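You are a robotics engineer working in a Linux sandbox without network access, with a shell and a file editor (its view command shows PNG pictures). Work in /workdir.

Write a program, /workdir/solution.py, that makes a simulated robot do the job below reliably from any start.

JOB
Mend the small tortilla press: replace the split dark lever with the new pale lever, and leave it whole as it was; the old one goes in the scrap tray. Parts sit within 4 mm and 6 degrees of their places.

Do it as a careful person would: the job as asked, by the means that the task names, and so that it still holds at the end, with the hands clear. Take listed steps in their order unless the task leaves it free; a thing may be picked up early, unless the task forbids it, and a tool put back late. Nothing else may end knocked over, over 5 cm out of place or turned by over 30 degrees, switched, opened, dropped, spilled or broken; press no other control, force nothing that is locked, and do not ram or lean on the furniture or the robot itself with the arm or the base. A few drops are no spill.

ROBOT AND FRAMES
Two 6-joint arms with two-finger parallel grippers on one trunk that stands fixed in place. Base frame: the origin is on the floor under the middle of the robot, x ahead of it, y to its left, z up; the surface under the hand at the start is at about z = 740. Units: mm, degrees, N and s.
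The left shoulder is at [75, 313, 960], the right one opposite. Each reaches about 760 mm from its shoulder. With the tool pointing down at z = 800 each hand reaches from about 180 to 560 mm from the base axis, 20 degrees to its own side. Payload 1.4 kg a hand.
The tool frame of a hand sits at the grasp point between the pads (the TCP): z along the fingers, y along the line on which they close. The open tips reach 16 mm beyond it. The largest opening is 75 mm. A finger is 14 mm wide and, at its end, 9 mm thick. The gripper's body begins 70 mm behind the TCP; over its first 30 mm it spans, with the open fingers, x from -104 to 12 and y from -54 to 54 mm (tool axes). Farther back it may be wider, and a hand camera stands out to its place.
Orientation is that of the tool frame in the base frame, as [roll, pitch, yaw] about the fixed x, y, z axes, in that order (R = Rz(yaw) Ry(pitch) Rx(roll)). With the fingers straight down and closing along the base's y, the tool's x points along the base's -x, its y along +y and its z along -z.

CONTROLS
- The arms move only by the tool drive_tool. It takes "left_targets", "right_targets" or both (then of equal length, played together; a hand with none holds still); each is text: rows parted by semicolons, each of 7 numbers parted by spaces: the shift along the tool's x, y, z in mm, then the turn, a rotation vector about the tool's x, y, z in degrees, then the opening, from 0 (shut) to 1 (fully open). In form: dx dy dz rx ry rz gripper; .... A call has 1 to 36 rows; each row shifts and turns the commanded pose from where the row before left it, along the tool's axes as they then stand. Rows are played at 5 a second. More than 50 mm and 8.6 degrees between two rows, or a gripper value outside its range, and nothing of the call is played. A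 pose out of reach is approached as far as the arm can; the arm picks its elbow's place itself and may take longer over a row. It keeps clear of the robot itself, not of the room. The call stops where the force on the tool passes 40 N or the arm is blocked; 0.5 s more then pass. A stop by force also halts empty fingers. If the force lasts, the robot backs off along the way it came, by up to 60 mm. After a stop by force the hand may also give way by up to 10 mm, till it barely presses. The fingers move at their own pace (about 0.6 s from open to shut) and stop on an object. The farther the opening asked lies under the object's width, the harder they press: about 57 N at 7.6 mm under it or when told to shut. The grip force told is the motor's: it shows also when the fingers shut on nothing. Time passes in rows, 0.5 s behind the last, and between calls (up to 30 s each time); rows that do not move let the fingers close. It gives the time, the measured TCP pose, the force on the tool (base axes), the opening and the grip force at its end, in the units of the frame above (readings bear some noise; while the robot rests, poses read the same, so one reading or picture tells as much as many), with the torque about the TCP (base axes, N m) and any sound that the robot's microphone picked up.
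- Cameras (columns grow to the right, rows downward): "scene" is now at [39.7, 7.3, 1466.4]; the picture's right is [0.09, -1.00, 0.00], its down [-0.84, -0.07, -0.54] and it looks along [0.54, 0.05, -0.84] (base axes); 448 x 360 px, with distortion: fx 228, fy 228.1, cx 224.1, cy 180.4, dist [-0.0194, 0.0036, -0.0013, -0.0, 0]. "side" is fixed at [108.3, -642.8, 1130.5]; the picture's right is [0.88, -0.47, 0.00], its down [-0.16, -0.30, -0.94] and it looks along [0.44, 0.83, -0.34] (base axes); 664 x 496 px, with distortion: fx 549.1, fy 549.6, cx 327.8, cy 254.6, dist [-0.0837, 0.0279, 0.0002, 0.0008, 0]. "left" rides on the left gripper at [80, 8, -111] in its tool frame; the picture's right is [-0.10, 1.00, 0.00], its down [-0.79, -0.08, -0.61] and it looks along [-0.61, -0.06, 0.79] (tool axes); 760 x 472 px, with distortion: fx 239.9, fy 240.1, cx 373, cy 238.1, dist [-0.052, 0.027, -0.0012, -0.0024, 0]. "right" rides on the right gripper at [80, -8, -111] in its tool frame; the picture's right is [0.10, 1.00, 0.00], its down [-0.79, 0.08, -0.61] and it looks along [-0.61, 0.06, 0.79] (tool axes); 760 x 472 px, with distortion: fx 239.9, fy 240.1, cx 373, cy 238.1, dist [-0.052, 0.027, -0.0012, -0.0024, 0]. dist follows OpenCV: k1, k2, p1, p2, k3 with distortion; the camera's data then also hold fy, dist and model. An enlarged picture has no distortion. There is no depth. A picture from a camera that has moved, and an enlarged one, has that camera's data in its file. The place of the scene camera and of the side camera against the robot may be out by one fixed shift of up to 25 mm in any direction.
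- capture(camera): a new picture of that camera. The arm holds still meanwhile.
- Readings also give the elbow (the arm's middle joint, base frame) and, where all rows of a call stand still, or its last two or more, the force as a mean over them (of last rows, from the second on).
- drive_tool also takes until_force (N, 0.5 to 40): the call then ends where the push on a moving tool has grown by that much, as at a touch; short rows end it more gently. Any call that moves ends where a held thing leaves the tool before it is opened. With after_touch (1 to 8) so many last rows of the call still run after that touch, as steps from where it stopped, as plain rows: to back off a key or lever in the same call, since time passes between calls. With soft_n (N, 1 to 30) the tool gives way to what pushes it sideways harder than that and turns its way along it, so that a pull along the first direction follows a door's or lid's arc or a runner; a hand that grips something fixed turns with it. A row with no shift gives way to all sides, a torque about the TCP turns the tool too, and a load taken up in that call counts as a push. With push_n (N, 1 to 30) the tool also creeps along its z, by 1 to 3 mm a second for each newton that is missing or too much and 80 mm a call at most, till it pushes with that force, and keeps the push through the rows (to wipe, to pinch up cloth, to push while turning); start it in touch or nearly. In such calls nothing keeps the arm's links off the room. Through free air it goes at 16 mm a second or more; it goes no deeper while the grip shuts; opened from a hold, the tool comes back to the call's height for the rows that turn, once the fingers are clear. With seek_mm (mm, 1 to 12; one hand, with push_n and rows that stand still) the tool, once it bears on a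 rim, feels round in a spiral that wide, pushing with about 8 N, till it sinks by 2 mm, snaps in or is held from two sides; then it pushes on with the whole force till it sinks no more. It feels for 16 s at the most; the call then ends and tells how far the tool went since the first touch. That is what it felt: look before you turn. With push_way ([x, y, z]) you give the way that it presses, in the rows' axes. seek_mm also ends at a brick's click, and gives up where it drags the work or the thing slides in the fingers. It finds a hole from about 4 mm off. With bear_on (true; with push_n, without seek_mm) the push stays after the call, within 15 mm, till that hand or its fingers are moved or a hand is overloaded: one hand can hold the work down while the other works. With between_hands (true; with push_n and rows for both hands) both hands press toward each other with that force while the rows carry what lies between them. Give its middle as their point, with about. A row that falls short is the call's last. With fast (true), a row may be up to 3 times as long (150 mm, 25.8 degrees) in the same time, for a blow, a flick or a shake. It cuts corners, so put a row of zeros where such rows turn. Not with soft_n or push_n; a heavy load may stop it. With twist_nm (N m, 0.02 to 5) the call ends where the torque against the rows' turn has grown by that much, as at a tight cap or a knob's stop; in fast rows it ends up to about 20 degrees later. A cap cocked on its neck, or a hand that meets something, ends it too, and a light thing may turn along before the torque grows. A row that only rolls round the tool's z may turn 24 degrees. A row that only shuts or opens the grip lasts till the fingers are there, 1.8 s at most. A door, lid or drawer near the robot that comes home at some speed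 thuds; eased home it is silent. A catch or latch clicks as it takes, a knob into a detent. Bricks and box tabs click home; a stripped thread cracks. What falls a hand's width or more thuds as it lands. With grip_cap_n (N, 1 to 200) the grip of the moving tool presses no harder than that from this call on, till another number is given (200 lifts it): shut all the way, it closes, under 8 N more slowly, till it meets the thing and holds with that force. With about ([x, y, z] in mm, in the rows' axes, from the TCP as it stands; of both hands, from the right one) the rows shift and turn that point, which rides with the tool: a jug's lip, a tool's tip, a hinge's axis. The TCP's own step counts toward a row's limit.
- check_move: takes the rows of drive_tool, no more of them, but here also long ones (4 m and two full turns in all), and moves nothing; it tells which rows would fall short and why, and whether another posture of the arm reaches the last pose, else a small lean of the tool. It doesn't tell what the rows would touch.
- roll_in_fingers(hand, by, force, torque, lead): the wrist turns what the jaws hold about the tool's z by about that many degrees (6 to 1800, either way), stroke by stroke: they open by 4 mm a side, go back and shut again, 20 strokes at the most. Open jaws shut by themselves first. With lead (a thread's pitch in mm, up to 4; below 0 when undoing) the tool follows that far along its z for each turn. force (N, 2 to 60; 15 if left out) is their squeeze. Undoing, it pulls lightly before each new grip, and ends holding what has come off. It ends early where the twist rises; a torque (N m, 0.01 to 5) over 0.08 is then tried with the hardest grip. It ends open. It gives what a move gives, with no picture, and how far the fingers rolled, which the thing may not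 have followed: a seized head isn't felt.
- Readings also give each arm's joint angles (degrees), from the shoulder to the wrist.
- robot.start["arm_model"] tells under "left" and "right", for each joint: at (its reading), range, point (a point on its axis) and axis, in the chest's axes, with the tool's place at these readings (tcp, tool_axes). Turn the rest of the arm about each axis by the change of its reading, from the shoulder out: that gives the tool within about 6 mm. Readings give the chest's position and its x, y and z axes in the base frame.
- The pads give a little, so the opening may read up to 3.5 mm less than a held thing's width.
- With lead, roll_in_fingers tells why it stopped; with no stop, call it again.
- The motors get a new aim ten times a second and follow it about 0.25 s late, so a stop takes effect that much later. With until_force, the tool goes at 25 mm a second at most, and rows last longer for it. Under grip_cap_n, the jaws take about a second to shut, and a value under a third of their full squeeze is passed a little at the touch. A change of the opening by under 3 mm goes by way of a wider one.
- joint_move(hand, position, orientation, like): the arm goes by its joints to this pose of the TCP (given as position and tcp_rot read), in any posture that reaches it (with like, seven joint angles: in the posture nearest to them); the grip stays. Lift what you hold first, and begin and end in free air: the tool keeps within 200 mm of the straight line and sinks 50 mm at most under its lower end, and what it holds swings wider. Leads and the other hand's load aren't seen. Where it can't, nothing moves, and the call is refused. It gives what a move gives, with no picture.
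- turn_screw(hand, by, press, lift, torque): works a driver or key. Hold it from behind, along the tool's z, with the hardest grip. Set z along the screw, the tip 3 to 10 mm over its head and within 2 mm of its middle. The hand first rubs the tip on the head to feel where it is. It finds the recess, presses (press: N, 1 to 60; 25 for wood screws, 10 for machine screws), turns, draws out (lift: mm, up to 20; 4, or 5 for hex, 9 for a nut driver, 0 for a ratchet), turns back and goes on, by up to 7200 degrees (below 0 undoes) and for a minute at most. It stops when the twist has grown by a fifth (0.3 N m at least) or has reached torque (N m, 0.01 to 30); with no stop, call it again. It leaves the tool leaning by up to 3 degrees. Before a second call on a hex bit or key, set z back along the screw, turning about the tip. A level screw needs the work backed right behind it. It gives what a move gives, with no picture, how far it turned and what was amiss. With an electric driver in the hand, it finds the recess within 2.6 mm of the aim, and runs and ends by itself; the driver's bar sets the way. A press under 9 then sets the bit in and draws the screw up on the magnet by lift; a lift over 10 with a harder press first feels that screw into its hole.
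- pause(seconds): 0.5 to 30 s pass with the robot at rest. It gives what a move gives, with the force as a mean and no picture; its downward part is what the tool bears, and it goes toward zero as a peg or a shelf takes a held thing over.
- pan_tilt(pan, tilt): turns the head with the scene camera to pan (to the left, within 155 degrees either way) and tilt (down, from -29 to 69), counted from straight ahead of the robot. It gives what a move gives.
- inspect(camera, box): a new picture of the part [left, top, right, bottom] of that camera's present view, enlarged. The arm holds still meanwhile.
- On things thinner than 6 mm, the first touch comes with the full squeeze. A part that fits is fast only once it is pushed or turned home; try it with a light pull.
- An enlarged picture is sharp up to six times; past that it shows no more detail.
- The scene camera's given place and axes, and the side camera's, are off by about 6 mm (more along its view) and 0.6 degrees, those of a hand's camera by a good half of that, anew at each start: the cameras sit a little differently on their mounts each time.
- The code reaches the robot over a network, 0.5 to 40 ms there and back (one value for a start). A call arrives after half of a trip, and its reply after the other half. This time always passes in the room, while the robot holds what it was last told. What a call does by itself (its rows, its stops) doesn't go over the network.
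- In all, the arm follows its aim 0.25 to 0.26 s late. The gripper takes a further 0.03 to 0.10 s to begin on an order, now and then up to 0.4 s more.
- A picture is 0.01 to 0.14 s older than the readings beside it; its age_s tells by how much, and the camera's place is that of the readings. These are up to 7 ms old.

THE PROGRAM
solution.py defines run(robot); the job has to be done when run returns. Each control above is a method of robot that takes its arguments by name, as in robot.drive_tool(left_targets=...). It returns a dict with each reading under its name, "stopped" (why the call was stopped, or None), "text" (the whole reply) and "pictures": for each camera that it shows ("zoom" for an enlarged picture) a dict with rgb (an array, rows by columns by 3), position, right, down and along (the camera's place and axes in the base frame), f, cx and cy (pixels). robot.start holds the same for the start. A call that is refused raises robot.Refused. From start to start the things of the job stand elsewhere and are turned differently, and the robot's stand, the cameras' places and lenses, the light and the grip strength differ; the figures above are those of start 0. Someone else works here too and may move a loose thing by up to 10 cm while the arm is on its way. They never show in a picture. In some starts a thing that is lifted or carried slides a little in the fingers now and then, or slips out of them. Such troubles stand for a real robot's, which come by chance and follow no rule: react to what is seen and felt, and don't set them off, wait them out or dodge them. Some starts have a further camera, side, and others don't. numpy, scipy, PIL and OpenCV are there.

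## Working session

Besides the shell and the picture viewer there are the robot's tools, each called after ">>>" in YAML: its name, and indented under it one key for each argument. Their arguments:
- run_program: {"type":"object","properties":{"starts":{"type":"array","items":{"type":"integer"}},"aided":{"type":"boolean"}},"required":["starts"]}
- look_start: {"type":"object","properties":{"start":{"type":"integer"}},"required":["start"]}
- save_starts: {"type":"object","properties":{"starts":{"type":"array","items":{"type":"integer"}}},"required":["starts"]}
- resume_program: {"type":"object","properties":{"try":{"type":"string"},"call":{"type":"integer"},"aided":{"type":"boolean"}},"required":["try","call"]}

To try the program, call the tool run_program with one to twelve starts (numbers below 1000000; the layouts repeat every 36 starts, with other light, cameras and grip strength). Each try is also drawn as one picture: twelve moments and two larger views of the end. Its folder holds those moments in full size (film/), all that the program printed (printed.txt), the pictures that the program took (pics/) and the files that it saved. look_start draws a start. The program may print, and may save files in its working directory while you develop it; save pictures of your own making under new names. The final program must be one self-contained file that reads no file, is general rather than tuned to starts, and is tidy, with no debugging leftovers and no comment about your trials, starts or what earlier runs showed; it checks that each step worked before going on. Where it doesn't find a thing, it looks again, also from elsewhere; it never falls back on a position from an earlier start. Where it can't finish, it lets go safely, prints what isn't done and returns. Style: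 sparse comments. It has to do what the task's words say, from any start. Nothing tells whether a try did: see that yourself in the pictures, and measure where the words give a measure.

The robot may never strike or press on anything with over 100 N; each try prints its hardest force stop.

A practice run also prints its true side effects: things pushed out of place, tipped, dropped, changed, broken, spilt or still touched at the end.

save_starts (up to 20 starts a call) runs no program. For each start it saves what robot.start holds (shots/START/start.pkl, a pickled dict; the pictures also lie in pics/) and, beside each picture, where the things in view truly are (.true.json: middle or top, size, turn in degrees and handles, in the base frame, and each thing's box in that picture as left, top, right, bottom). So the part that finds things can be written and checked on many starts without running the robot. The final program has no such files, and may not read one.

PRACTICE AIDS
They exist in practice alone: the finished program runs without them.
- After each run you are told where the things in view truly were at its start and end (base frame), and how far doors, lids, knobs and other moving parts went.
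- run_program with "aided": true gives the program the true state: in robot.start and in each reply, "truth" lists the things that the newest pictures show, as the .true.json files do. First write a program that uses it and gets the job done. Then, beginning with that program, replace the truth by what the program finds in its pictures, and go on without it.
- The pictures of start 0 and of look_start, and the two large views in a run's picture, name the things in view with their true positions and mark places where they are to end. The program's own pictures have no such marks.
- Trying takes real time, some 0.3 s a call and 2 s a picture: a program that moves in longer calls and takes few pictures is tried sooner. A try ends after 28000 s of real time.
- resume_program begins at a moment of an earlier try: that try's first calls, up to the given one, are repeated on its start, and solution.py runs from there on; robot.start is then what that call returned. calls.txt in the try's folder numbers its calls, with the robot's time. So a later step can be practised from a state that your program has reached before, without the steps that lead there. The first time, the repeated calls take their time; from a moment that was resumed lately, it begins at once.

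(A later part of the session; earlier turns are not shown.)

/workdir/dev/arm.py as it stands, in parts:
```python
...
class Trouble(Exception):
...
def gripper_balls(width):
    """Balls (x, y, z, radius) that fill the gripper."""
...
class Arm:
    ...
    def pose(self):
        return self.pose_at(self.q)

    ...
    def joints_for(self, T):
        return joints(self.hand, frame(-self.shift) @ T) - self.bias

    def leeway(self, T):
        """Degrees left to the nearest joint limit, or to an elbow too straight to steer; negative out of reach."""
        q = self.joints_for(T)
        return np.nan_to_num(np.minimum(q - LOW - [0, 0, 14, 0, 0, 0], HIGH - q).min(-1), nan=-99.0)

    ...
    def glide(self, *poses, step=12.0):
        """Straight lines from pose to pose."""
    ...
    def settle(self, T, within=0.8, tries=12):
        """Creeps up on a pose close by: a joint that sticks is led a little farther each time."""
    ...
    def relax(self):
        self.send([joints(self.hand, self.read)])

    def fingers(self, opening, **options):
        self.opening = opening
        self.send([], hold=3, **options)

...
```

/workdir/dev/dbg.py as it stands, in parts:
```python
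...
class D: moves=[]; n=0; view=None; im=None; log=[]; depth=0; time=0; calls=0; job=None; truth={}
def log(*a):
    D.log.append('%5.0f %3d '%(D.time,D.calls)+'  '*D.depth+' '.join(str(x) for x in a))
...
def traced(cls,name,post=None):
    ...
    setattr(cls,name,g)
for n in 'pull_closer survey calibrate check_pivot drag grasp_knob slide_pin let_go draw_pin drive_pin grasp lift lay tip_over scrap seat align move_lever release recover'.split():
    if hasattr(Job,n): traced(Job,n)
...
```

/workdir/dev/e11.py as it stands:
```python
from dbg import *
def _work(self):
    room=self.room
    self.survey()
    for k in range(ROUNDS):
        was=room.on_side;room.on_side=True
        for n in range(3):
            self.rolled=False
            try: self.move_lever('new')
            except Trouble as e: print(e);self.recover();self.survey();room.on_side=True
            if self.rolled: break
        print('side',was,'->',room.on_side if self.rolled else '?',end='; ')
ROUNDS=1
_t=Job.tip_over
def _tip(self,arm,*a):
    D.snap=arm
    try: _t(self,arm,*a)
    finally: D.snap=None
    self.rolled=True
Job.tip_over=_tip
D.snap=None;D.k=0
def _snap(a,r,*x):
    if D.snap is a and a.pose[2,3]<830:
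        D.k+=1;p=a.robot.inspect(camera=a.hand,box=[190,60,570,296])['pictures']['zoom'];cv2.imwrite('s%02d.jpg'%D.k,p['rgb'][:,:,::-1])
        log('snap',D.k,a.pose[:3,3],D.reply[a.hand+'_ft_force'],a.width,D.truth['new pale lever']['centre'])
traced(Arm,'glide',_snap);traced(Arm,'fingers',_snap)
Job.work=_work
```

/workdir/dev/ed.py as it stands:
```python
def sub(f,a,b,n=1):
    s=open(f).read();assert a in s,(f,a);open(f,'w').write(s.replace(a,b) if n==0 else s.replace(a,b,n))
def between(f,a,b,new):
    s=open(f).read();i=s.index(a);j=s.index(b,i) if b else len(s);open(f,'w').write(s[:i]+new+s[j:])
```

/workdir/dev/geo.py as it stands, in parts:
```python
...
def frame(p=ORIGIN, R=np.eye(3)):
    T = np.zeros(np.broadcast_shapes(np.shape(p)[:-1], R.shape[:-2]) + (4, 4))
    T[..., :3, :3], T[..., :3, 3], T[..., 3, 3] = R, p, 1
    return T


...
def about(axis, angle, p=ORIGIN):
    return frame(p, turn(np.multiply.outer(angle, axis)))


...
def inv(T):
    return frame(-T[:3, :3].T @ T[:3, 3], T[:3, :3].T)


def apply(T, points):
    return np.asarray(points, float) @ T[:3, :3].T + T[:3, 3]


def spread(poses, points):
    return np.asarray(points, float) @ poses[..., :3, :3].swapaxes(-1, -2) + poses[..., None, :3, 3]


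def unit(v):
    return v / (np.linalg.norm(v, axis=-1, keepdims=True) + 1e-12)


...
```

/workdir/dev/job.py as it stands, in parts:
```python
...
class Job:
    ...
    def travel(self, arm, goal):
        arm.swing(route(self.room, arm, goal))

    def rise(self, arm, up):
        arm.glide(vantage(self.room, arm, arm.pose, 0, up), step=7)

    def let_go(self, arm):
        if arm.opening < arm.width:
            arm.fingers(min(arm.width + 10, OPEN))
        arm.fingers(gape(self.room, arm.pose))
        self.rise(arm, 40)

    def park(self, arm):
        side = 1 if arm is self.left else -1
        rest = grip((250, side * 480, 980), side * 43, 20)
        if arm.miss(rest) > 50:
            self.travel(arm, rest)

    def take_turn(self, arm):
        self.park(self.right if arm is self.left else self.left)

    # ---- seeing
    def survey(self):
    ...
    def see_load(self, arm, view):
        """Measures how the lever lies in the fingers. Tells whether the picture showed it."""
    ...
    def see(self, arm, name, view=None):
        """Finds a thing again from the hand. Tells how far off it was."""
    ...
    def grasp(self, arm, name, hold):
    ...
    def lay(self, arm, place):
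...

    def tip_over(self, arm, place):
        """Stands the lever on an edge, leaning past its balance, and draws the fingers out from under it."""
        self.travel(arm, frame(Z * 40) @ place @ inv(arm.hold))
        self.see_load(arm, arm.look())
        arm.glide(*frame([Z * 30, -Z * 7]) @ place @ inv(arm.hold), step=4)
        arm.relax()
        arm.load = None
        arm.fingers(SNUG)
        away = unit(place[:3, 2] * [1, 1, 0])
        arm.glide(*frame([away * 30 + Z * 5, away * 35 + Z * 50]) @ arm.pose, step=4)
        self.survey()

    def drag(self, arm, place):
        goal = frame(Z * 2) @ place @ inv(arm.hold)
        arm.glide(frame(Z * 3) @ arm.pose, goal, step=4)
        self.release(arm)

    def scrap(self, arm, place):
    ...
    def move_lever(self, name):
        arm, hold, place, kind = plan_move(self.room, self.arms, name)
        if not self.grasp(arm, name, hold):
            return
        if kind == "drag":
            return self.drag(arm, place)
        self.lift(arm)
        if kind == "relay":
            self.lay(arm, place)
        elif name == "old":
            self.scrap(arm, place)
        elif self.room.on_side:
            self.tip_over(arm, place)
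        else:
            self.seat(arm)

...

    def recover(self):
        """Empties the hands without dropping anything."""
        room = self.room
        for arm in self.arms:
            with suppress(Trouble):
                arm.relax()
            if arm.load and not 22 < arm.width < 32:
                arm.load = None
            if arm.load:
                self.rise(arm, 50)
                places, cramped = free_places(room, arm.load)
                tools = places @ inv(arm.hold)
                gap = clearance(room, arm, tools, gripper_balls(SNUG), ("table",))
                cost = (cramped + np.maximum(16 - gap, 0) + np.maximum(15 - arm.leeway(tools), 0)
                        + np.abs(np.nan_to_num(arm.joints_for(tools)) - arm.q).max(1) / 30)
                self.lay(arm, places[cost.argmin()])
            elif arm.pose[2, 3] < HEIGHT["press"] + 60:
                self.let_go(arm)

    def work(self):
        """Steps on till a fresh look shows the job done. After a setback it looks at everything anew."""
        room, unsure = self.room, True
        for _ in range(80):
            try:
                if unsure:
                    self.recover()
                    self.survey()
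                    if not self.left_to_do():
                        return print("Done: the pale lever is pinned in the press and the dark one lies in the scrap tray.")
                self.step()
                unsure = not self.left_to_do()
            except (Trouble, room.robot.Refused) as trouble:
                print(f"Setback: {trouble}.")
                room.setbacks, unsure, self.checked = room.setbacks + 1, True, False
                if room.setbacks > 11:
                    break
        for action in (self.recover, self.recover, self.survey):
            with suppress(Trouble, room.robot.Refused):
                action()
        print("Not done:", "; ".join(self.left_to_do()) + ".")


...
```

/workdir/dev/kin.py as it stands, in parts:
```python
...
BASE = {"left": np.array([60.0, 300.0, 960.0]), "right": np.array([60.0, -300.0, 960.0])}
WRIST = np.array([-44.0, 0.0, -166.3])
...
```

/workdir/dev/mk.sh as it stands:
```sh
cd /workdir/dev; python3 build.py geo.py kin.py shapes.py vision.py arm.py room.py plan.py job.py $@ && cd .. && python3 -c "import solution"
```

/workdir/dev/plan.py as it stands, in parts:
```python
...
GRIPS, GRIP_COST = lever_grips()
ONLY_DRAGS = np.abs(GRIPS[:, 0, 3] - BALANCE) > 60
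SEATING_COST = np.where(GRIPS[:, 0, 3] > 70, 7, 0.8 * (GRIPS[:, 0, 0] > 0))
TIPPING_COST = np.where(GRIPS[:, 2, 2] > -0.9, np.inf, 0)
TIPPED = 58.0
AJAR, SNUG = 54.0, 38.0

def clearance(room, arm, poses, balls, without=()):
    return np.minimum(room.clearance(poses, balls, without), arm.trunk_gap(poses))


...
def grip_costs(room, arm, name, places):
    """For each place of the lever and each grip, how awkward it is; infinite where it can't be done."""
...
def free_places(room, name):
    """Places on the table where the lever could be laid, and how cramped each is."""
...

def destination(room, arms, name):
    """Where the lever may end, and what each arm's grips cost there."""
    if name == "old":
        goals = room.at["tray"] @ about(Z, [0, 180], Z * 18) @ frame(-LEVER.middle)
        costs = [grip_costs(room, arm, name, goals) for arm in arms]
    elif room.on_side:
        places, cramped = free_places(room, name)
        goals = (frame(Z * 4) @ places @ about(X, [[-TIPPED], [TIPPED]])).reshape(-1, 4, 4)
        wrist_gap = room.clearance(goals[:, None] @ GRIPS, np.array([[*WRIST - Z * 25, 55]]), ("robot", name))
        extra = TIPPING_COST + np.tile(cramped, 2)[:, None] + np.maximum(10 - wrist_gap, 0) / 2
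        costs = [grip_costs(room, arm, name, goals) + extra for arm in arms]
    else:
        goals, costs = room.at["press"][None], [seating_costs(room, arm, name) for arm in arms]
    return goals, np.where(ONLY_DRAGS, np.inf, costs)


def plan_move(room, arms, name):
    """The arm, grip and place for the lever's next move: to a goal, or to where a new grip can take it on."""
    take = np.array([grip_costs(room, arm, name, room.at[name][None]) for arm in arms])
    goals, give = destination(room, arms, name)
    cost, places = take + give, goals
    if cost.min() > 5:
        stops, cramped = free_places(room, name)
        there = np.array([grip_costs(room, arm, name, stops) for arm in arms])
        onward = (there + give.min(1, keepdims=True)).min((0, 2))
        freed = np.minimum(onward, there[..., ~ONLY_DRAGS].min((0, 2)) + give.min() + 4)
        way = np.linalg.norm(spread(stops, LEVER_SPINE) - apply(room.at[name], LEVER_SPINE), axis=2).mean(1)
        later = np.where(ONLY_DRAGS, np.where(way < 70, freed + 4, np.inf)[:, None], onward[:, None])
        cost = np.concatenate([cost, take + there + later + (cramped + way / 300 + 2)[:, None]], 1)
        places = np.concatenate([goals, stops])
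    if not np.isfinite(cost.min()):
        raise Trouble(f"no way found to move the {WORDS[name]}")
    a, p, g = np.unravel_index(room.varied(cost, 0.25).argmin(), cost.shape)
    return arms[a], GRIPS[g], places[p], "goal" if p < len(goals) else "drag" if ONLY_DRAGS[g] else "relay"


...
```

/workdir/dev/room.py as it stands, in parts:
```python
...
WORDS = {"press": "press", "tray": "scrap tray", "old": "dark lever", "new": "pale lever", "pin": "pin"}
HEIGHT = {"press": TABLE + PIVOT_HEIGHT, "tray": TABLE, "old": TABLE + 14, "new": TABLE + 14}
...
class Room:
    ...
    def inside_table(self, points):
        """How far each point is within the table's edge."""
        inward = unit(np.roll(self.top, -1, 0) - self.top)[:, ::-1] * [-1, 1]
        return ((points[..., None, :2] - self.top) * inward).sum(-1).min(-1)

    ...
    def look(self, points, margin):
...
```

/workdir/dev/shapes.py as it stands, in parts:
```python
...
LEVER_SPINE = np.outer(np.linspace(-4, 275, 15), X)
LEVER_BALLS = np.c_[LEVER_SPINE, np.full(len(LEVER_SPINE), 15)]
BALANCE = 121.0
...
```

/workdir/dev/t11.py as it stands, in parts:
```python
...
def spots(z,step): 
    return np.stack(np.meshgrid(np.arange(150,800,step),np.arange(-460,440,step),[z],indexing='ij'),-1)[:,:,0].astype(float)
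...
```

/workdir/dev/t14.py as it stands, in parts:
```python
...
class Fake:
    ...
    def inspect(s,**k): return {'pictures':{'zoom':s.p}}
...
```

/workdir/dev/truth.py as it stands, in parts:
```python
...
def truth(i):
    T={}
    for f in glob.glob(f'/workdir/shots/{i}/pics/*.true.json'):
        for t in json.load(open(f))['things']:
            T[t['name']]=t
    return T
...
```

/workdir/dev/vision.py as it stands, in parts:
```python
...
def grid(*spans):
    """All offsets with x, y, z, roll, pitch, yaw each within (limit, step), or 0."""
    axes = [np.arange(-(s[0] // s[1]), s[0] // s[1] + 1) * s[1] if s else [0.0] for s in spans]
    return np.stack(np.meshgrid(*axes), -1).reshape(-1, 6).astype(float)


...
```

```bash
cd /workdir/dev; python3 - <<'E'
from ed import *
between('job.py','    def tip_over(self','    def drag(self','''    def tip_over(self, arm, place):
        """Stands the lever on an edge, leaning past its balance, and draws the fingers out from under it."""
        self.travel(arm, frame(Z * 40) @ place @ inv(arm.hold))
        self.see_load(arm, arm.look())
        low = frame(-Z * 7) @ place @ inv(arm.hold)
        arm.glide(frame(Z * 37) @ low, low, step=4)
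        arm.load = None
        arm.fingers(34)
        arm.glide(frame(30 * unit(place[:3, 2] * [1, 1, 0]) + Z * 4) @ low, step=3)
        self.rise(arm, 60)
        self.survey()

''')
sub('job.py','''        if not self.grasp(arm, name, hold):
            return
        if kind == "drag":''','''        if kind == "tip":
            hold = frame(Z * 6) @ hold
        if not self.grasp(arm, name, hold):
            return
        if kind == "drag":''')
sub('job.py','''        elif name == "old":
            self.scrap(arm, place)
        elif self.room.on_side:
            self.tip_over(arm, place)
''','''        elif kind == "tip":
            self.tip_over(arm, place)
        elif kind == "scrap":
            self.scrap(arm, place)
''')
sub('plan.py','''    return arms[a], GRIPS[g], places[p], "goal" if p < len(goals) else "drag" if ONLY_DRAGS[g] else "relay"''','''    last = "scrap" if name == "old" else "tip" if room.on_side else "seat"
    return arms[a], GRIPS[g], places[p], last if p < len(goals) else "drag" if ONLY_DRAGS[g] else "relay"''')
between('plan.py','        goals = (frame(Z * 4)','    else:\n        goals, costs = room.at["press"]','''        retaken = np.min([grip_costs(room, arm, name, places)[:, ~ONLY_DRAGS].min(1) for arm in arms], 0)
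        goals = (frame(Z * 4) @ places @ about(X, [[-TIPPED], [TIPPED]])).reshape(-1, 4, 4)
        drawn = frame(30 * unit(goals[:, :3, 2] * [1, 1, 0])) @ goals
        wrist_gap = room.clearance(drawn[:, None] @ GRIPS, np.array([[*WRIST - Z * 25, 55]]), ("robot", name))
        extra = TIPPING_COST + np.tile(cramped + retaken, 2)[:, None] + np.maximum(10 - wrist_gap, 0) / 2
        costs = [np.maximum(grip_costs(room, arm, name, goals), grip_costs(room, arm, name, drawn)) + extra for arm in arms]
''')
sub('plan.py','TIPPED = 58.0','TIPPED = 61.0')
E
sh mk.sh dbg.py e11.py; cat t32.py; time SIDE=1 python3 t32.py 0 2 5 12 22
```

```text
from rv import *
import glob,re,os
from truth import start
class Fake:
    def __init__(s,st): s.start=st
    def pan_tilt(s,**k): pass
def layout(i):
    f=f'/tmp/lay{i}.pkl'
    d=sorted(glob.glob(f'/workdir/runs/02[3-7]_start{i}'))[-1];run=int(d.split('/')[-1][:3])
    j=Job(Fake(start(i)));m=j.room
    if not os.path.exists(f):
        v,dd=load(run,1,i);m.look=lambda *a:v;m.survey();pickle.dump((m.at,m.top),open(f,'wb'))
    m.at,m.top=pickle.load(open(f,'rb'))
    b=[np.array(re.findall(r'-?\d+\.\d*',l.split('bias')[1]),float) for l in open(d+'/log.txt') if ' bias ' in l]
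    for a,x in zip((j.right,j.left),b):
        a.bias[3:]=x[:3];a.shift=x[3:]
        a.q=a.joints_for(grip((330,BASE[a.hand][1]*.3,900),0,12));a.origin=(a.pose-tool_at(a.hand,a.q))[:3,3]
    m.at['robot']=frame(np.mean([a.origin for a in j.arms],0))
    return j
if __name__=='__main__':
  import sys
  for i in list(map(int,sys.argv[1:])) or [i for i in range(36) if i!=30]:
    j=layout(i);m=j.room;o=f'{i} x{m.at["press"][0,3]:.0f} c{seating_costs(m,j.left,"old").min():.1f}'
    if j.too_far(): m.move('press',frame(-26*m.at['press'][:3,1])@m.at['press']);o+=f' pull c{seating_costs(m,j.left,"old").min():.1f}'
    m.at['pin']=m.at['press']@resting_pin(56)
    m.on_side=bool(os.environ.get('SIDE'))
    for name in ('old','new'):
        for k in range(4):
            try: a,g,pl,fin=plan_move(m,j.arms,name)[:4]
            except Trouble as e: o+=' X';break
            el=min(a.joints_for(frame(Z*z)@T@g)[2] for z in (0,40) for T in (m.at[name],pl))
            o+=f' |{name[0]} {a.hand[0]}{g[0,3]:.0f}/{180*(g[0,0]>0)}/{np.degrees(np.arccos(-g[2,2])):.0f}'+('' if fin=='goal' else ' '+fin[0])+(f' e{el:.0f}' if el<45 else '')
            if m.on_side and name=='new' and fin=='goal':
                T=pl@g;o+=f' at {apply(pl,X*121)[:2]} h{heading(pl[:,0]):.0f} lee {a.leeway(T):.0f} gap {clearance(m,a,T,gripper_balls(SNUG),("new","table")):.0f} q {a.joints_for(T).round()}'
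            m.at[name]=pl
            if fin=='goal': break
    print(o,flush=True)
0 x519 c2.1 |o r160/180/35 s |o r120/180/24 s |o r120/180/24 s |o r120/180/24 s |n l160/180/24 t |n l160/180/24 t |n l160/180/24 t |n l160/180/24 t
2 x389 c1.8 |o r120/180/24 s |o r120/180/24 s |o r120/180/24 s |o r120/180/24 s |n r120/0/17 t |n r120/0/17 t |n r120/0/17 t |n r120/0/17 t
5 x470 c1.8 |o l160/0/30 r e42 |o r120/180/24 s |o r120/180/24 s |o r120/180/24 s |n r120/0/17 t |n l120/180/24 t |n l120/180/17 t |n l120/180/17 t
12 x357 c1.8 |o r120/180/24 s |o r120/180/24 s |o r120/180/24 s |o r120/180/24 s |n r120/180/0 t |n r62/0/17 t |n r62/0/17 t |n r62/0/17 t
22 x621 cinf pull c2.8 |o r160/180/24 s |o r120/180/24 s |o r120/180/24 s |o r120/180/24 s |n r120/0/24 t |n l120/0/0 t |n l120/0/0 t |n l120/0/0 t
real	7m29.111s
user	6m7.285s
sys	1m7.465s
```

```bash
cd /workdir/dev; python3 - <<'E'
from ed import *
sub('plan.py','''        places, cramped = free_places(room, name)
        retaken''','''        places, cramped = (some[::5] for some in free_places(room, name))
        retaken''')
sub('t32.py',"fin=='goal' else","fin in('scrap','seat') else")
sub('t32.py',"name=='new' and fin=='goal'","fin=='tip'")
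sub('t32.py',"if fin=='goal': break","if fin not in('relay','drag'): break")
E
sh mk.sh dbg.py e11.py; time SIDE=1 python3 t32.py 0 2 5
```

```text
0 x519 c2.1 |o r160/180/35 |n r120/180/24 t at [ 360. -100.] h-160 lee 26 gap 9 q [ 57.  62.  84.  53. -62.  34.]
2 x389 c1.8 |o r120/180/24 |n r120/0/17 t at [390. -60.] h40 lee 25 gap 7 q [ 16.  67.  71.  51.  63. -20.]
5 x470 c1.8 |o l160/0/30 r e42 |o r120/180/24 |n r120/0/17 t at [405. -80.] h130 lee 18 gap 5 q [  19.   47.  149.  -69.   36. -100.]
real	0m16.835s
user	0m15.518s
sys	0m1.068s
```

>>> run_program:
  starts: [36,38,41,48]
  aided: true

```text
start 36: the program ran to its end; ended at 107 s after 41 calls; force stops 0; side effects: none; picture: runs/034_start36/film.png
truly, at the start (base frame, mm): small tortilla press middle [483.0, 148.0, 798.0], turned -110.0 degrees; new pale lever middle [479.0, -69.0, 754.0], turned -178.0 degrees; red-knobbed pivot pin middle [517.0, 264.0, 838.0], turned -111.0 degrees; split dark lever middle [477.0, 134.0, 838.0], turned -110.0 degrees; mend tray top [462.0, -200.0, 744.0], turned -90.0 degrees; small tortilla press lid middle [484.0, 157.0, 797.0], turned to -0.0 degrees (shut 0.0, open 105.0); scrap tray middle [462.0, -200.0, 757.0], turned -90.0 degrees
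truly, at the end (base frame, mm): small tortilla press middle [483.0, 148.0, 798.0], turned -110.0 degrees; new pale lever middle [384.0, -113.0, 754.0], turned -171.0 degrees; red-knobbed pivot pin middle [517.0, 264.0, 838.0], turned -111.0 degrees; split dark lever middle [477.0, 134.0, 838.0], turned -110.0 degrees; mend tray top [462.0, -200.0, 744.0], turned -90.0 degrees; scrap tray middle [462.0, -200.0, 757.0], turned -90.0 degrees; small tortilla press lid middle [484.0, 157.0, 797.0], turned to -0.0 degrees (shut 0.0, open 105.0)
truly, parts that move: small tortilla press lid turns from 0 (shut) to 105 (open) degrees: -0 at the start, -0 to -0 on the way, -0 at the end
side False -> False;

start 38: the program ran to its end; ended at 104 s after 39 calls; force stops 0; side effects: none; picture: runs/034_start38/film.png
truly, at the start (base frame, mm): small tortilla press middle [336.0, 96.0, 798.0], turned -125.0 degrees; new pale lever middle [329.0, -152.0, 754.0], turned -4.0 degrees; red-knobbed pivot pin middle [398.0, 199.0, 838.0], turned -125.0 degrees; split dark lever middle [327.0, 83.0, 838.0], turned -125.0 degrees; mend tray top [362.0, -250.0, 744.0], turned -90.0 degrees; small tortilla press lid middle [339.0, 103.0, 797.0], turned to -0.0 degrees (shut 0.0, open 105.0); scrap tray middle [362.0, -250.0, 757.0], turned -90.0 degrees; leaflet middle [655.0, 67.0, 873.0], turned -88.0 degrees
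truly, at the end (base frame, mm): small tortilla press middle [336.0, 96.0, 798.0], turned -125.0 degrees; new pale lever middle [711.0, -240.0, 754.0], turned -31.0 degrees; red-knobbed pivot pin middle [398.0, 199.0, 838.0], turned -125.0 degrees; split dark lever middle [327.0, 83.0, 838.0], turned -125.0 degrees; mend tray top [362.0, -250.0, 744.0], turned -90.0 degrees; scrap tray middle [362.0, -250.0, 757.0], turned -90.0 degrees; small tortilla press lid middle [339.0, 103.0, 797.0], turned to -0.0 degrees (shut 0.0, open 105.0)
truly, parts that move: small tortilla press lid turns from 0 (shut) to 105 (open) degrees: -0 at the start, -0 to -0 on the way, -0 at the end
side False -> False;

start 41: the program ran to its end; ended at 128 s after 52 calls; force stops 0; side effects: none; picture: runs/034_start41/film.png
truly, at the start (base frame, mm): small tortilla press middle [525.0, 35.0, 798.0], turned -64.0 degrees; new pale lever middle [562.0, -180.0, 754.0], turned -4.0 degrees; red-knobbed pivot pin middle [465.0, 140.0, 838.0], turned -64.0 degrees; split dark lever middle [531.0, 21.0, 838.0], turned -64.0 degrees; mend tray top [562.0, -300.0, 744.0], turned -90.0 degrees; small tortilla press lid middle [519.0, 42.0, 797.0], turned to -0.0 degrees (shut 0.0, open 105.0); scrap tray middle [562.0, -300.0, 757.0], turned -90.0 degrees
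truly, at the end (base frame, mm): small tortilla press middle [525.0, 35.0, 798.0], turned -64.0 degrees; new pale lever middle [430.0, -67.0, 754.0], turned 132.0 degrees; red-knobbed pivot pin middle [465.0, 140.0, 838.0], turned -64.0 degrees; split dark lever middle [531.0, 21.0, 838.0], turned -64.0 degrees; mend tray top [562.0, -300.0, 744.0], turned -90.0 degrees; scrap tray middle [562.0, -300.0, 757.0], turned -90.0 degrees
truly, parts that move: small tortilla press lid turns from 0 (shut) to 105 (open) degrees: -0 at the start, -0 to -0 on the way, -0 at the end
t59 grasp the pale lever isn't where it was
side False -> False;

start 48: the program ran to its end; ended at 208 s after 90 calls; force stops 0; side effects: none; picture: runs/034_start48/film.png
truly, at the start (base frame, mm): small tortilla press middle [369.0, 54.0, 798.0], turned -88.0 degrees; new pale lever middle [418.0, -159.0, 754.0], turned -171.0 degrees; red-knobbed pivot pin middle [358.0, 174.0, 838.0], turned -88.0 degrees; split dark lever middle [370.0, 39.0, 838.0], turned -88.0 degrees; mend tray top [412.0, -300.0, 744.0], turned -90.0 degrees; small tortilla press lid middle [367.0, 62.0, 797.0], turned to -0.0 degrees (shut 0.0, open 105.0); scrap tray middle [412.0, -300.0, 757.0], turned -90.0 degrees
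truly, at the end (base frame, mm): small tortilla press middle [369.0, 54.0, 798.0], turned -88.0 degrees; new pale lever middle [615.0, 207.0, 754.0], turned 179.0 degrees; red-knobbed pivot pin middle [358.0, 174.0, 838.0], turned -88.0 degrees; split dark lever middle [370.0, 39.0, 838.0], turned -88.0 degrees; mend tray top [412.0, -300.0, 744.0], turned -90.0 degrees; scrap tray middle [412.0, -300.0, 757.0], turned -90.0 degrees
truly, parts that move: small tortilla press lid turns from 0 (shut) to 105 (open) degrees: -0 at the start, -0 to -0 on the way, -0 at the end
t127 glide the left arm fell short: stopped in row 10 (left hand): the held thing left the tool; the commanded pose is now the measured one
side False -> False;
```

```bash
cd /workdir/runs; for s in 36 38 41 48; do grep -E "plan|snap|hole|hold|!!" 034_start$s/log.txt | cut -c1-170; echo; done; python3 - <<'E'
import cv2,glob,numpy as np
rows=[]
for s in (36,38,41,48):
    ims=[cv2.resize(cv2.imread(f),(380,236)) for f in sorted(glob.glob(f'/workdir/runs/034_start{s}/s0*.jpg'))[-3:]]
    ims+=[np.zeros((236,380,3),np.uint8)]*(3-len(ims))
    h=sorted(glob.glob(f'/workdir/runs/034_start{s}/hole*.jpg'),key=lambda f:int(f.split('hole')[1][:-4]))[-1]
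    ims.append(cv2.resize(cv2.imread(h),(294,236)))
    rows.append(np.hstack(ims))
cv2.imwrite('/tmp/m.png',np.vstack(rows))
E
```

```text
   13   6   hole 0.002 False
   40  15   plan left x 160.0 tw 180 p 24 from [615.  -74.4 754. ] -178 to [509.2 -79.  758. ] -170 tip
   74  28     hold [159.7   0.1  12.8] pitch 24.2 w 27.1 on press 271.7 193.1 -42.9 -0.9 -0.2 -67.3
   82  30     hold [159.7  -0.1  13.1] pitch 24.5 w 27.1 on press 313.5 94.8 -55.8 52.4 -31.6 -52.9
   86  32     snap 1 [352.6 -96.6 772.8] [-7.6, 10.1, 13.2] 27.1 [380.0, -95.0, 763.0]
   87  34     snap 2 [ 357.4 -102.   776. ] [-3.5, 6.0, 8.2] 33.8 [384.0, -113.0, 754.0]
   91  36     snap 3 [349.7 -73.4 776.3] [2.1, -4.2, -5.2] 34.0 [384.0, -113.0, 754.0]
  102  41       hole 0.014 False

   14   6   hole -0.000 False
   43  15   plan right x 120.0 tw 0 p 10 from [ 201.5 -149.3  754. ] -4 to [ 585.2 -199.5  758. ] -30 tip
   74  27     hold [119.7   0.3  16.6] pitch 9.5 w 26.9 on press 403.8 18.6 -48.5 -0.8 -0.3 120.9
   81  29     hold [119.7   0.2  17.5] pitch 10.1 w 26.9 on press 218.0 362.3 -52.4 43.2 49.3 85.0
   85  31     snap 1 [ 681.9 -273.   765.5] [-16.8, 1.7, 6.8] 26.9 [699.0, -260.0, 760.0]
   87  33     snap 2 [ 683.3 -271.7  770.1] [1.2, -0.5, 0.6] 34.0 [711.0, -240.0, 754.0]
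   90  35     snap 3 [ 673.2 -301.2  774.9] [13.2, -2.5, -5.3] 34.0 [711.0, -240.0, 754.0]
  100  39       hole -0.002 False

   10   6   hole 0.003 False
   40  15   plan right x 120.0 tw 0 p 17 from [ 411.5 -156.4  754. ] -4 to [ 482.8 -172.7  758. ] 130 tip
   60  19     !! grasp Trouble("the pale lever isn't where it was")
   72  27   hole 0.004 False
   72  27   plan right x 120.0 tw 0 p 17 from [ 335.3 -161.3  754. ] -6 to [ 482.8 -172.7  758. ] 130 tip
   95  38     hold [120.8   0.5  14.9] pitch 16.1 w 27.3 on press 237.4 -258.5 -50.0 -0.1 -0.7 58.8
  105  41     hold [120.8   0.5  15.6] pitch 16.8 w 27.3 on press 309.7 -127.9 -51.0 -10.8 82.3 -146.3
  109  43     snap 1 [395.7 -88.2 769.2] [-8.2, -4.4, 12.4] 27.3 [415.0, -80.0, 761.0]
  111  45     snap 2 [402.4 -84.8 774.2] [-3.6, -0.9, 5.0] 33.9 [430.0, -67.0, 754.0]
  114  47     snap 3 [ 376.5 -103.1  771.4] [0.9, 3.3, -5.3] 33.8 [430.0, -67.0, 754.0]
  117  49     snap 4 [ 374.9 -103.2  828.8] [2.3, 2.2, -7.1] 34.1 [430.0, -67.0, 754.0]
  124  52       hole 0.001 False

   13   6   hole 0.012 False
   42  15   plan right x 80.0 tw 180 p 17 from [ 541.3 -140.9  754. ] -170 to [ 479.2 -201.   754. ] 170 relay
   78  28     hold [79.5 -0.3  8.2] pitch 17.0 w 27.5 on press 321.9 169.1 -51.7 -0.3 -0.0 -82.2
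   81  30     hold [79.5 -0.3  8.4] pitch 17.1 w 27.5 on press 372.4 111.4 -49.4 -0.3 -0.5 -101.5
   91  37   plan left x 160.0 tw 180 p 24 from [ 479.2 -201.   754. ] 170 to [766. 220. 758.] 180 tip
  127  55       !! glide Trouble('the left arm fell short: stopped in row 10 (left hand): the held thing left the tool; the commanded pose is now the measured one')
  141  63   hole 0.007 False
  141  63   plan left x 160.0 tw 180 p 24 from [ 487.5 -193.   754. ] 172 to [736. 220. 758.] 180 tip
  175  77     hold [160.2  -0.4  13.4] pitch 24.7 w 27.4 on press 366.6 114.0 -42.2 -1.7 1.5 -99.6
  186  80     hold [160.2  -0.4  13.7] pitch 24.6 w 27.4 on press -44.8 382.4 -62.0 44.2 -48.4 -80.4
  189  82     snap 1 [575.6 231.9 767.1] [-10.8, -0.3, 7.7] 27.4 [615.0, 228.0, 762.0]
  192  84     snap 2 [575.6 230.3 772.2] [0.6, 0.5, 0.7] 34.2 [615.0, 207.0, 754.0]
  195  86     snap 3 [578.8 251.7 769.6] [-9.1, -7.9, 5.4] 33.6 [615.0, 207.0, 754.0]
  204  90       hole 0.012 False
```

View /tmp/m.png

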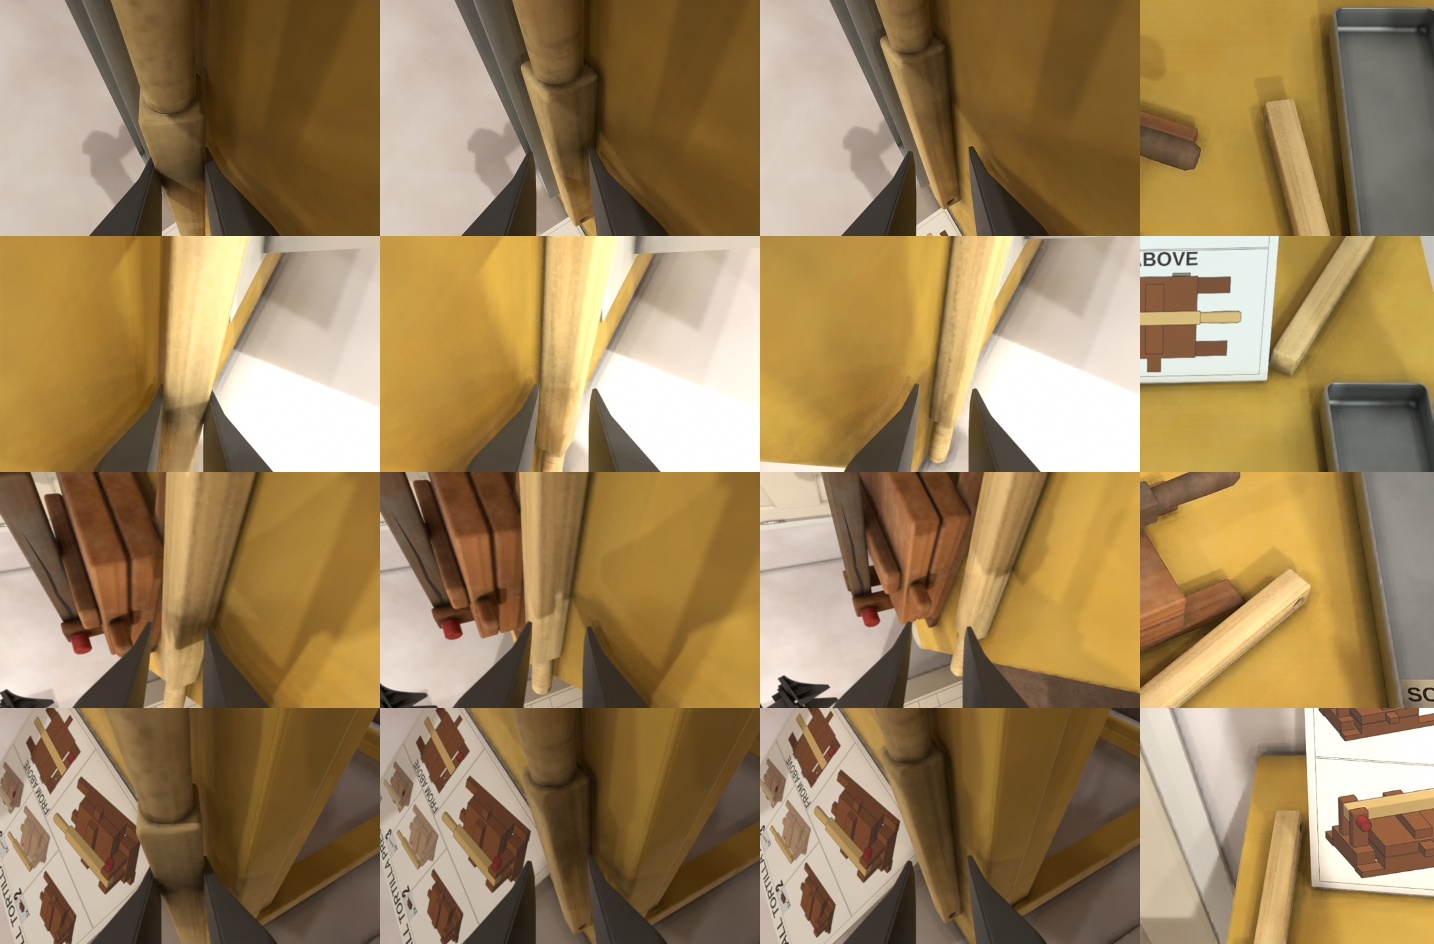

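```bash
cd /workdir/dev; python3 - <<'E'
from ed import *
between('job.py','    def tip_over(self','    def drag(self','''    def set_down(self, arm):
        room = self.room
        places, cramped = free_places(room, arm.load)
        tools = places @ inv(arm.hold)
        gap = clearance(room, arm, tools, gripper_balls(SNUG), ("table",))
        cost = (cramped + np.maximum(16 - gap, 0) + np.maximum(20 - arm.leeway(tools), 0)
                + np.abs(np.nan_to_num(arm.joints_for(tools)) - arm.q).max(1) / 30)
        self.lay(arm, places[cost.argmin()])

    def hand_over(self, giver, place):
        """Turns a lever upright: the other hand takes it in the air by its other two faces and lays it down."""
        room, name, taker = self.room, giver.load, self.other(giver)
        self.travel(giver, leaned(giver, place) @ inv(giver.hold))
        giver.relax()
        self.see_load(giver, giver.look())
        room.at[name] = giver.pose @ giver.hold @ inv(leaned(giver, place)) @ leaned(taker, place)
        apart = (np.abs(GRIPS[:, 0, 3] - inv(giver.hold)[0, 3]) > 75) & ~ONLY_DRAGS
        hold = GRIPS[np.where(apart, meeting_costs(room, taker, place[None])[0], np.inf).argmin()]
        taker.opening = AJAR + 10
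        self.travel(taker, room.at[name] @ hold @ BACKED)
        taker.relax()
        with suppress(Trouble):
            self.see(taker, name)
        goal = room.at.pop(name) @ hold
        taker.glide(goal, step=6)
        taker.settle(goal, 2, 4)
        taker.fingers(0, grip_cap_n=200)
        empty = taker
        if 22 < taker.width < 32:
            taker.load, taker.hold, giver.load, empty, room.on_side = name, inv(hold), None, giver, False
        empty.fingers(AJAR)
        empty.glide(empty.pose @ BACKED, step=6)
        self.park(empty)
        if room.on_side:
            raise Trouble(f"the {taker.hand} hand missed the {WORDS[name]}")
        self.set_down(taker)

''')
sub('job.py','''        if kind == "tip":
            hold = frame(Z * 6) @ hold
''','')
sub('job.py','''        elif kind == "tip":
            self.tip_over(arm, place)
''','''        elif kind == "turn":
            self.hand_over(arm, place)
''')
sub('job.py','''    def take_turn(self, arm):
        self.park(self.right if arm is self.left else self.left)
''','''    def other(self, arm):
        return self.right if arm is self.left else self.left

    def take_turn(self, arm):
        self.park(self.other(arm))
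''')
between('job.py','    def recover(self)','    def work(self)','''    def recover(self):
        """Empties the hands without dropping anything."""
        for arm in sorted(self.arms, key=lambda arm: arm.load is not None):
            with suppress(Trouble):
                arm.relax()
            if arm.load and not 22 < arm.width < 32:
                arm.load = None
            if arm.load:
                self.take_turn(arm)
                self.rise(arm, 50)
                self.set_down(arm)
            elif arm.opening == 0 or arm.pose[2, 3] < HEIGHT["press"] + 60:
                self.let_go(arm)

''')
sub('plan.py','"tip" if room.on_side','"turn" if room.on_side')
between('plan.py','        places, cramped = (some','    else:\n        goals, costs = room.at["press"]','''        spots = grid((60, 30), (80, 40), (30, 30), 0, 0, (30, 15)) + [340, 0, 920, 0, 0, 0]
        goals = room.at["robot"] @ about(Z, spots[:, 5] + [[0], [180]], spots[:, :3]).reshape(-1, 4, 4) @ frame(-X * BALANCE)
        goals = goals[room.clearance(goals, LEVER_BALLS, (name,)) > 40]
        own = np.array([meeting_costs(room, arm, goals) for arm in arms])
        costs = own + np.stack([own[::-1, :, (np.abs(GRIPS[:, 0, 3] - x) > 90) & ~ONLY_DRAGS].min(2, initial=np.inf)
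                                for x in GRIPS[:, 0, 3]], 2)
''')
sub('plan.py','''def destination(''','''def leaned(arm, places):
    """Poses of a lever that lies between the hands, rolled by 45 degrees toward that hand."""
    return places @ about(X, -45 * np.sign(BASE[arm.hand][1] * places[..., 0, 0]))


def meeting_costs(room, arm, places):
    backed = arm.leeway(leaned(arm, places)[:, None] @ GRIPS @ BACKED)
    return grip_costs(room, arm, "new", leaned(arm, places)) + np.maximum(15 - backed, 0)


def destination(''')
between('plan.py','TIPPING_COST =','AJAR, SNUG','BACKED = frame(-Z * 55)\n')
sub('dbg.py','lay tip_over','lay hand_over set_down')
s=open('t32.py').read()
s=s.replace("fin=='tip'","fin=='turn'").replace("T=pl@g;","T=leaned(a,pl)@g;").replace("apply(pl,X*121)[:2]","apply(pl,X*121).round()")
open('t32.py','w').write(s)
s=open('e11.py').read().replace('tip_over','hand_over')
s=s[:s.index('D.snap=None;D.k=0')]+'''D.snap=None;D.k=0
def _snap(a,r,*x):
    if D.snap is not None and a.pose[2,3]>860:
        D.k+=1;p=a.robot.inspect(camera='scene',box=[124,140,324,300])['pictures']['zoom'];cv2.imwrite('s%02d.jpg'%D.k,p['rgb'][:,:,::-1])
        log('snap',D.k,a.pose[:3,3],D.reply[a.hand+'_ft_force'],a.width,D.truth['new pale lever']['centre'])
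traced(Arm,'fingers',_snap)
Job.work=_work
'''
s=s.replace("    self.rolled=True\n","    self.rolled=True;self.survey()\n")
open('e11.py','w').write(s)
E
sh mk.sh dbg.py e11.py; time SIDE=1 python3 t32.py 0 2 5 12 22
```

```text
0 x519 c2.1 |o r160/180/35 |n r160/180/17 t at [272. -93. 919.] h180 lee 25 gap 28 q [ 28. -24. 150.  12.  27.  45.]
2 x389 c1.8 |o r120/180/24 |n r160/0/17 t at [262. -88. 917.] h-30 lee 24 gap 98 q [ 27. -21. 151.   3.   8.  68.]
5 x470 c1.8 |o l160/0/30 r e42 |o r120/180/24 |n r160/0/24 t at [275. -49. 919.] h-30 lee 24 gap 97 q [ 31. -20. 151.   2.  -1.  72.]
12 x357 c1.8 |o r120/180/24 |n r160/180/17 t at [266. -86. 919.] h150 lee 23 gap 67 q [ 45. -25. 152.  10.  -5.  77.]
22 x621 cinf pull c2.8 |o r160/180/24 |n r160/0/17 t at [314. -84. 920.] h-30 lee 22 gap 92 q [ 27. -26. 153.   3.   7.  69.]
real	0m13.833s
user	0m12.533s
sys	0m1.505s
```

```bash
cd /workdir/dev; python3 - <<'E'
from ed import *
sub('plan.py','[340, 0, 920, 0, 0, 0]','[400, 0, 920, 0, 0, 0]')
sub('plan.py','''        goals = goals[room.clearance(goals, LEVER_BALLS, (name,)) > 40]
        own = np.array([meeting_costs(room, arm, goals) for arm in arms])''','''        goals = goals[room.clearance(goals, LEVER_BALLS, (name,)) > 40]
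        overhang = np.maximum(-room.inside_table(spread(goals, LEVER_SPINE)).min(1, keepdims=True), 0)
        own = np.array([meeting_costs(room, arm, goals) for arm in arms]) + overhang / 30''')
E
sh mk.sh dbg.py e11.py; time SIDE=1 python3 t32.py 0 2 5 12 22
```

```text
0 x519 c2.1 |o r160/180/35 |n r160/180/17 t at [392. -93. 889.] h165 lee 36 gap 95 q [ 23.   2. 139.  -5.  21.  52.]
2 x389 c1.8 |o r120/180/24 |n r160/0/17 t at [322. -88. 887.] h-30 lee 31 gap 100 q [ 21.  -3. 144.  -9.  12.  64.]
5 x470 c1.8 |o l160/0/30 r e42 |o r120/180/24 |n r160/0/24 t at [455. -49. 889.] h-30 lee 55 gap 71 q [ 17.  21. 118.  -5.   9.  63.]
12 x357 c1.8 |o r120/180/24 |n r160/180/17 t at [326. -86. 919.] h150 lee 31 gap 99 q [ 35. -12. 144.   5.   3.  70.]
22 x621 cinf pull c2.8 |o r160/180/24 |n r160/0/17 t at [434. -84. 890.] h-30 lee 40 gap 121 q [ 17.   6. 135. -10.  14.  62.]
real	0m14.642s
user	0m13.252s
sys	0m1.595s
```

>>> run_program:
  starts: [36,38,41,48]
  aided: true

```text
start 36: the program ran to its end; ended at 125 s after 53 calls; force stops 0; side effects: none; picture: runs/035_start36/film.png
truly, at the start (base frame, mm): small tortilla press middle [483.0, 148.0, 798.0], turned -110.0 degrees; new pale lever middle [479.0, -69.0, 754.0], turned -178.0 degrees; red-knobbed pivot pin middle [517.0, 264.0, 838.0], turned -111.0 degrees; split dark lever middle [477.0, 134.0, 838.0], turned -110.0 degrees; mend tray top [462.0, -200.0, 744.0], turned -90.0 degrees; small tortilla press lid middle [484.0, 157.0, 797.0], turned to -0.0 degrees (shut 0.0, open 105.0); scrap tray middle [462.0, -200.0, 757.0], turned -90.0 degrees
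truly, at the end (base frame, mm): small tortilla press middle [483.0, 148.0, 798.0], turned -110.0 degrees; new pale lever middle [297.0, 41.0, 754.0], turned 111.0 degrees; red-knobbed pivot pin middle [517.0, 264.0, 838.0], turned -111.0 degrees; split dark lever middle [477.0, 134.0, 838.0], turned -110.0 degrees; mend tray top [462.0, -200.0, 744.0], turned -90.0 degrees; scrap tray middle [462.0, -200.0, 757.0], turned -90.0 degrees; small tortilla press lid middle [484.0, 157.0, 797.0], turned to -0.0 degrees (shut 0.0, open 105.0)
truly, parts that move: small tortilla press lid turns from 0 (shut) to 105 (open) degrees: -0 at the start, -0 to -0 on the way, -0 at the end
side False -> True;

start 38: the program ran to its end; ended at 134 s after 56 calls; force stops 0; side effects: none; picture: runs/035_start38/film.png
truly, at the start (base frame, mm): small tortilla press middle [336.0, 96.0, 798.0], turned -125.0 degrees; new pale lever middle [329.0, -152.0, 754.0], turned -4.0 degrees; red-knobbed pivot pin middle [398.0, 199.0, 838.0], turned -125.0 degrees; split dark lever middle [327.0, 83.0, 838.0], turned -125.0 degrees; mend tray top [362.0, -250.0, 744.0], turned -90.0 degrees; small tortilla press lid middle [339.0, 103.0, 797.0], turned to -0.0 degrees (shut 0.0, open 105.0); scrap tray middle [362.0, -250.0, 757.0], turned -90.0 degrees; leaflet middle [655.0, 67.0, 873.0], turned -88.0 degrees
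truly, at the end (base frame, mm): small tortilla press middle [336.0, 96.0, 798.0], turned -125.0 degrees; new pale lever middle [386.0, -107.0, 754.0], turned 10.0 degrees; red-knobbed pivot pin middle [398.0, 199.0, 838.0], turned -125.0 degrees; split dark lever middle [327.0, 83.0, 838.0], turned -125.0 degrees; mend tray top [362.0, -250.0, 744.0], turned -90.0 degrees; scrap tray middle [362.0, -250.0, 757.0], turned -90.0 degrees; small tortilla press lid middle [339.0, 103.0, 797.0], turned to -0.0 degrees (shut 0.0, open 105.0)
truly, parts that move: small tortilla press lid turns from 0 (shut) to 105 (open) degrees: -0 at the start, -0 to -0 on the way, -0 at the end
side False -> True;

start 41: the program ran to its end; ended at 152 s after 68 calls; force stops 0; side effects: none; picture: runs/035_start41/film.png
truly, at the start (base frame, mm): small tortilla press middle [525.0, 35.0, 798.0], turned -64.0 degrees; new pale lever middle [562.0, -180.0, 754.0], turned -4.0 degrees; red-knobbed pivot pin middle [465.0, 140.0, 838.0], turned -64.0 degrees; split dark lever middle [531.0, 21.0, 838.0], turned -64.0 degrees; mend tray top [562.0, -300.0, 744.0], turned -90.0 degrees; small tortilla press lid middle [519.0, 42.0, 797.0], turned to -0.0 degrees (shut 0.0, open 105.0); scrap tray middle [562.0, -300.0, 757.0], turned -90.0 degrees
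truly, at the end (base frame, mm): small tortilla press middle [525.0, 35.0, 798.0], turned -64.0 degrees; new pale lever middle [449.0, -124.0, 754.0], turned -40.0 degrees; red-knobbed pivot pin middle [465.0, 140.0, 838.0], turned -64.0 degrees; split dark lever middle [531.0, 21.0, 838.0], turned -64.0 degrees; mend tray top [562.0, -300.0, 744.0], turned -90.0 degrees; scrap tray middle [562.0, -300.0, 757.0], turned -90.0 degrees
truly, parts that move: small tortilla press lid turns from 0 (shut) to 105 (open) degrees: -0 at the start, -0 to -0 on the way, -0 at the end
t60 grasp the pale lever isn't where it was
side False -> True;

start 48: the program ran to its end; ended at 132 s after 52 calls; force stops 0; side effects: none; picture: runs/035_start48/film.png
truly, at the start (base frame, mm): small tortilla press middle [369.0, 54.0, 798.0], turned -88.0 degrees; new pale lever middle [418.0, -159.0, 754.0], turned -171.0 degrees; red-knobbed pivot pin middle [358.0, 174.0, 838.0], turned -88.0 degrees; split dark lever middle [370.0, 39.0, 838.0], turned -88.0 degrees; mend tray top [412.0, -300.0, 744.0], turned -90.0 degrees; small tortilla press lid middle [367.0, 62.0, 797.0], turned to -0.0 degrees (shut 0.0, open 105.0); scrap tray middle [412.0, -300.0, 757.0], turned -90.0 degrees
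truly, at the end (base frame, mm): small tortilla press middle [369.0, 54.0, 798.0], turned -88.0 degrees; new pale lever middle [527.0, 90.0, 754.0], turned -80.0 degrees; red-knobbed pivot pin middle [358.0, 174.0, 838.0], turned -88.0 degrees; split dark lever middle [370.0, 39.0, 838.0], turned -88.0 degrees; mend tray top [412.0, -300.0, 744.0], turned -90.0 degrees; scrap tray middle [412.0, -300.0, 757.0], turned -90.0 degrees
truly, parts that move: small tortilla press lid turns from 0 (shut) to 105 (open) degrees: -0 at the start, -0 to -0 on the way, -0 at the end
side False -> True;
```

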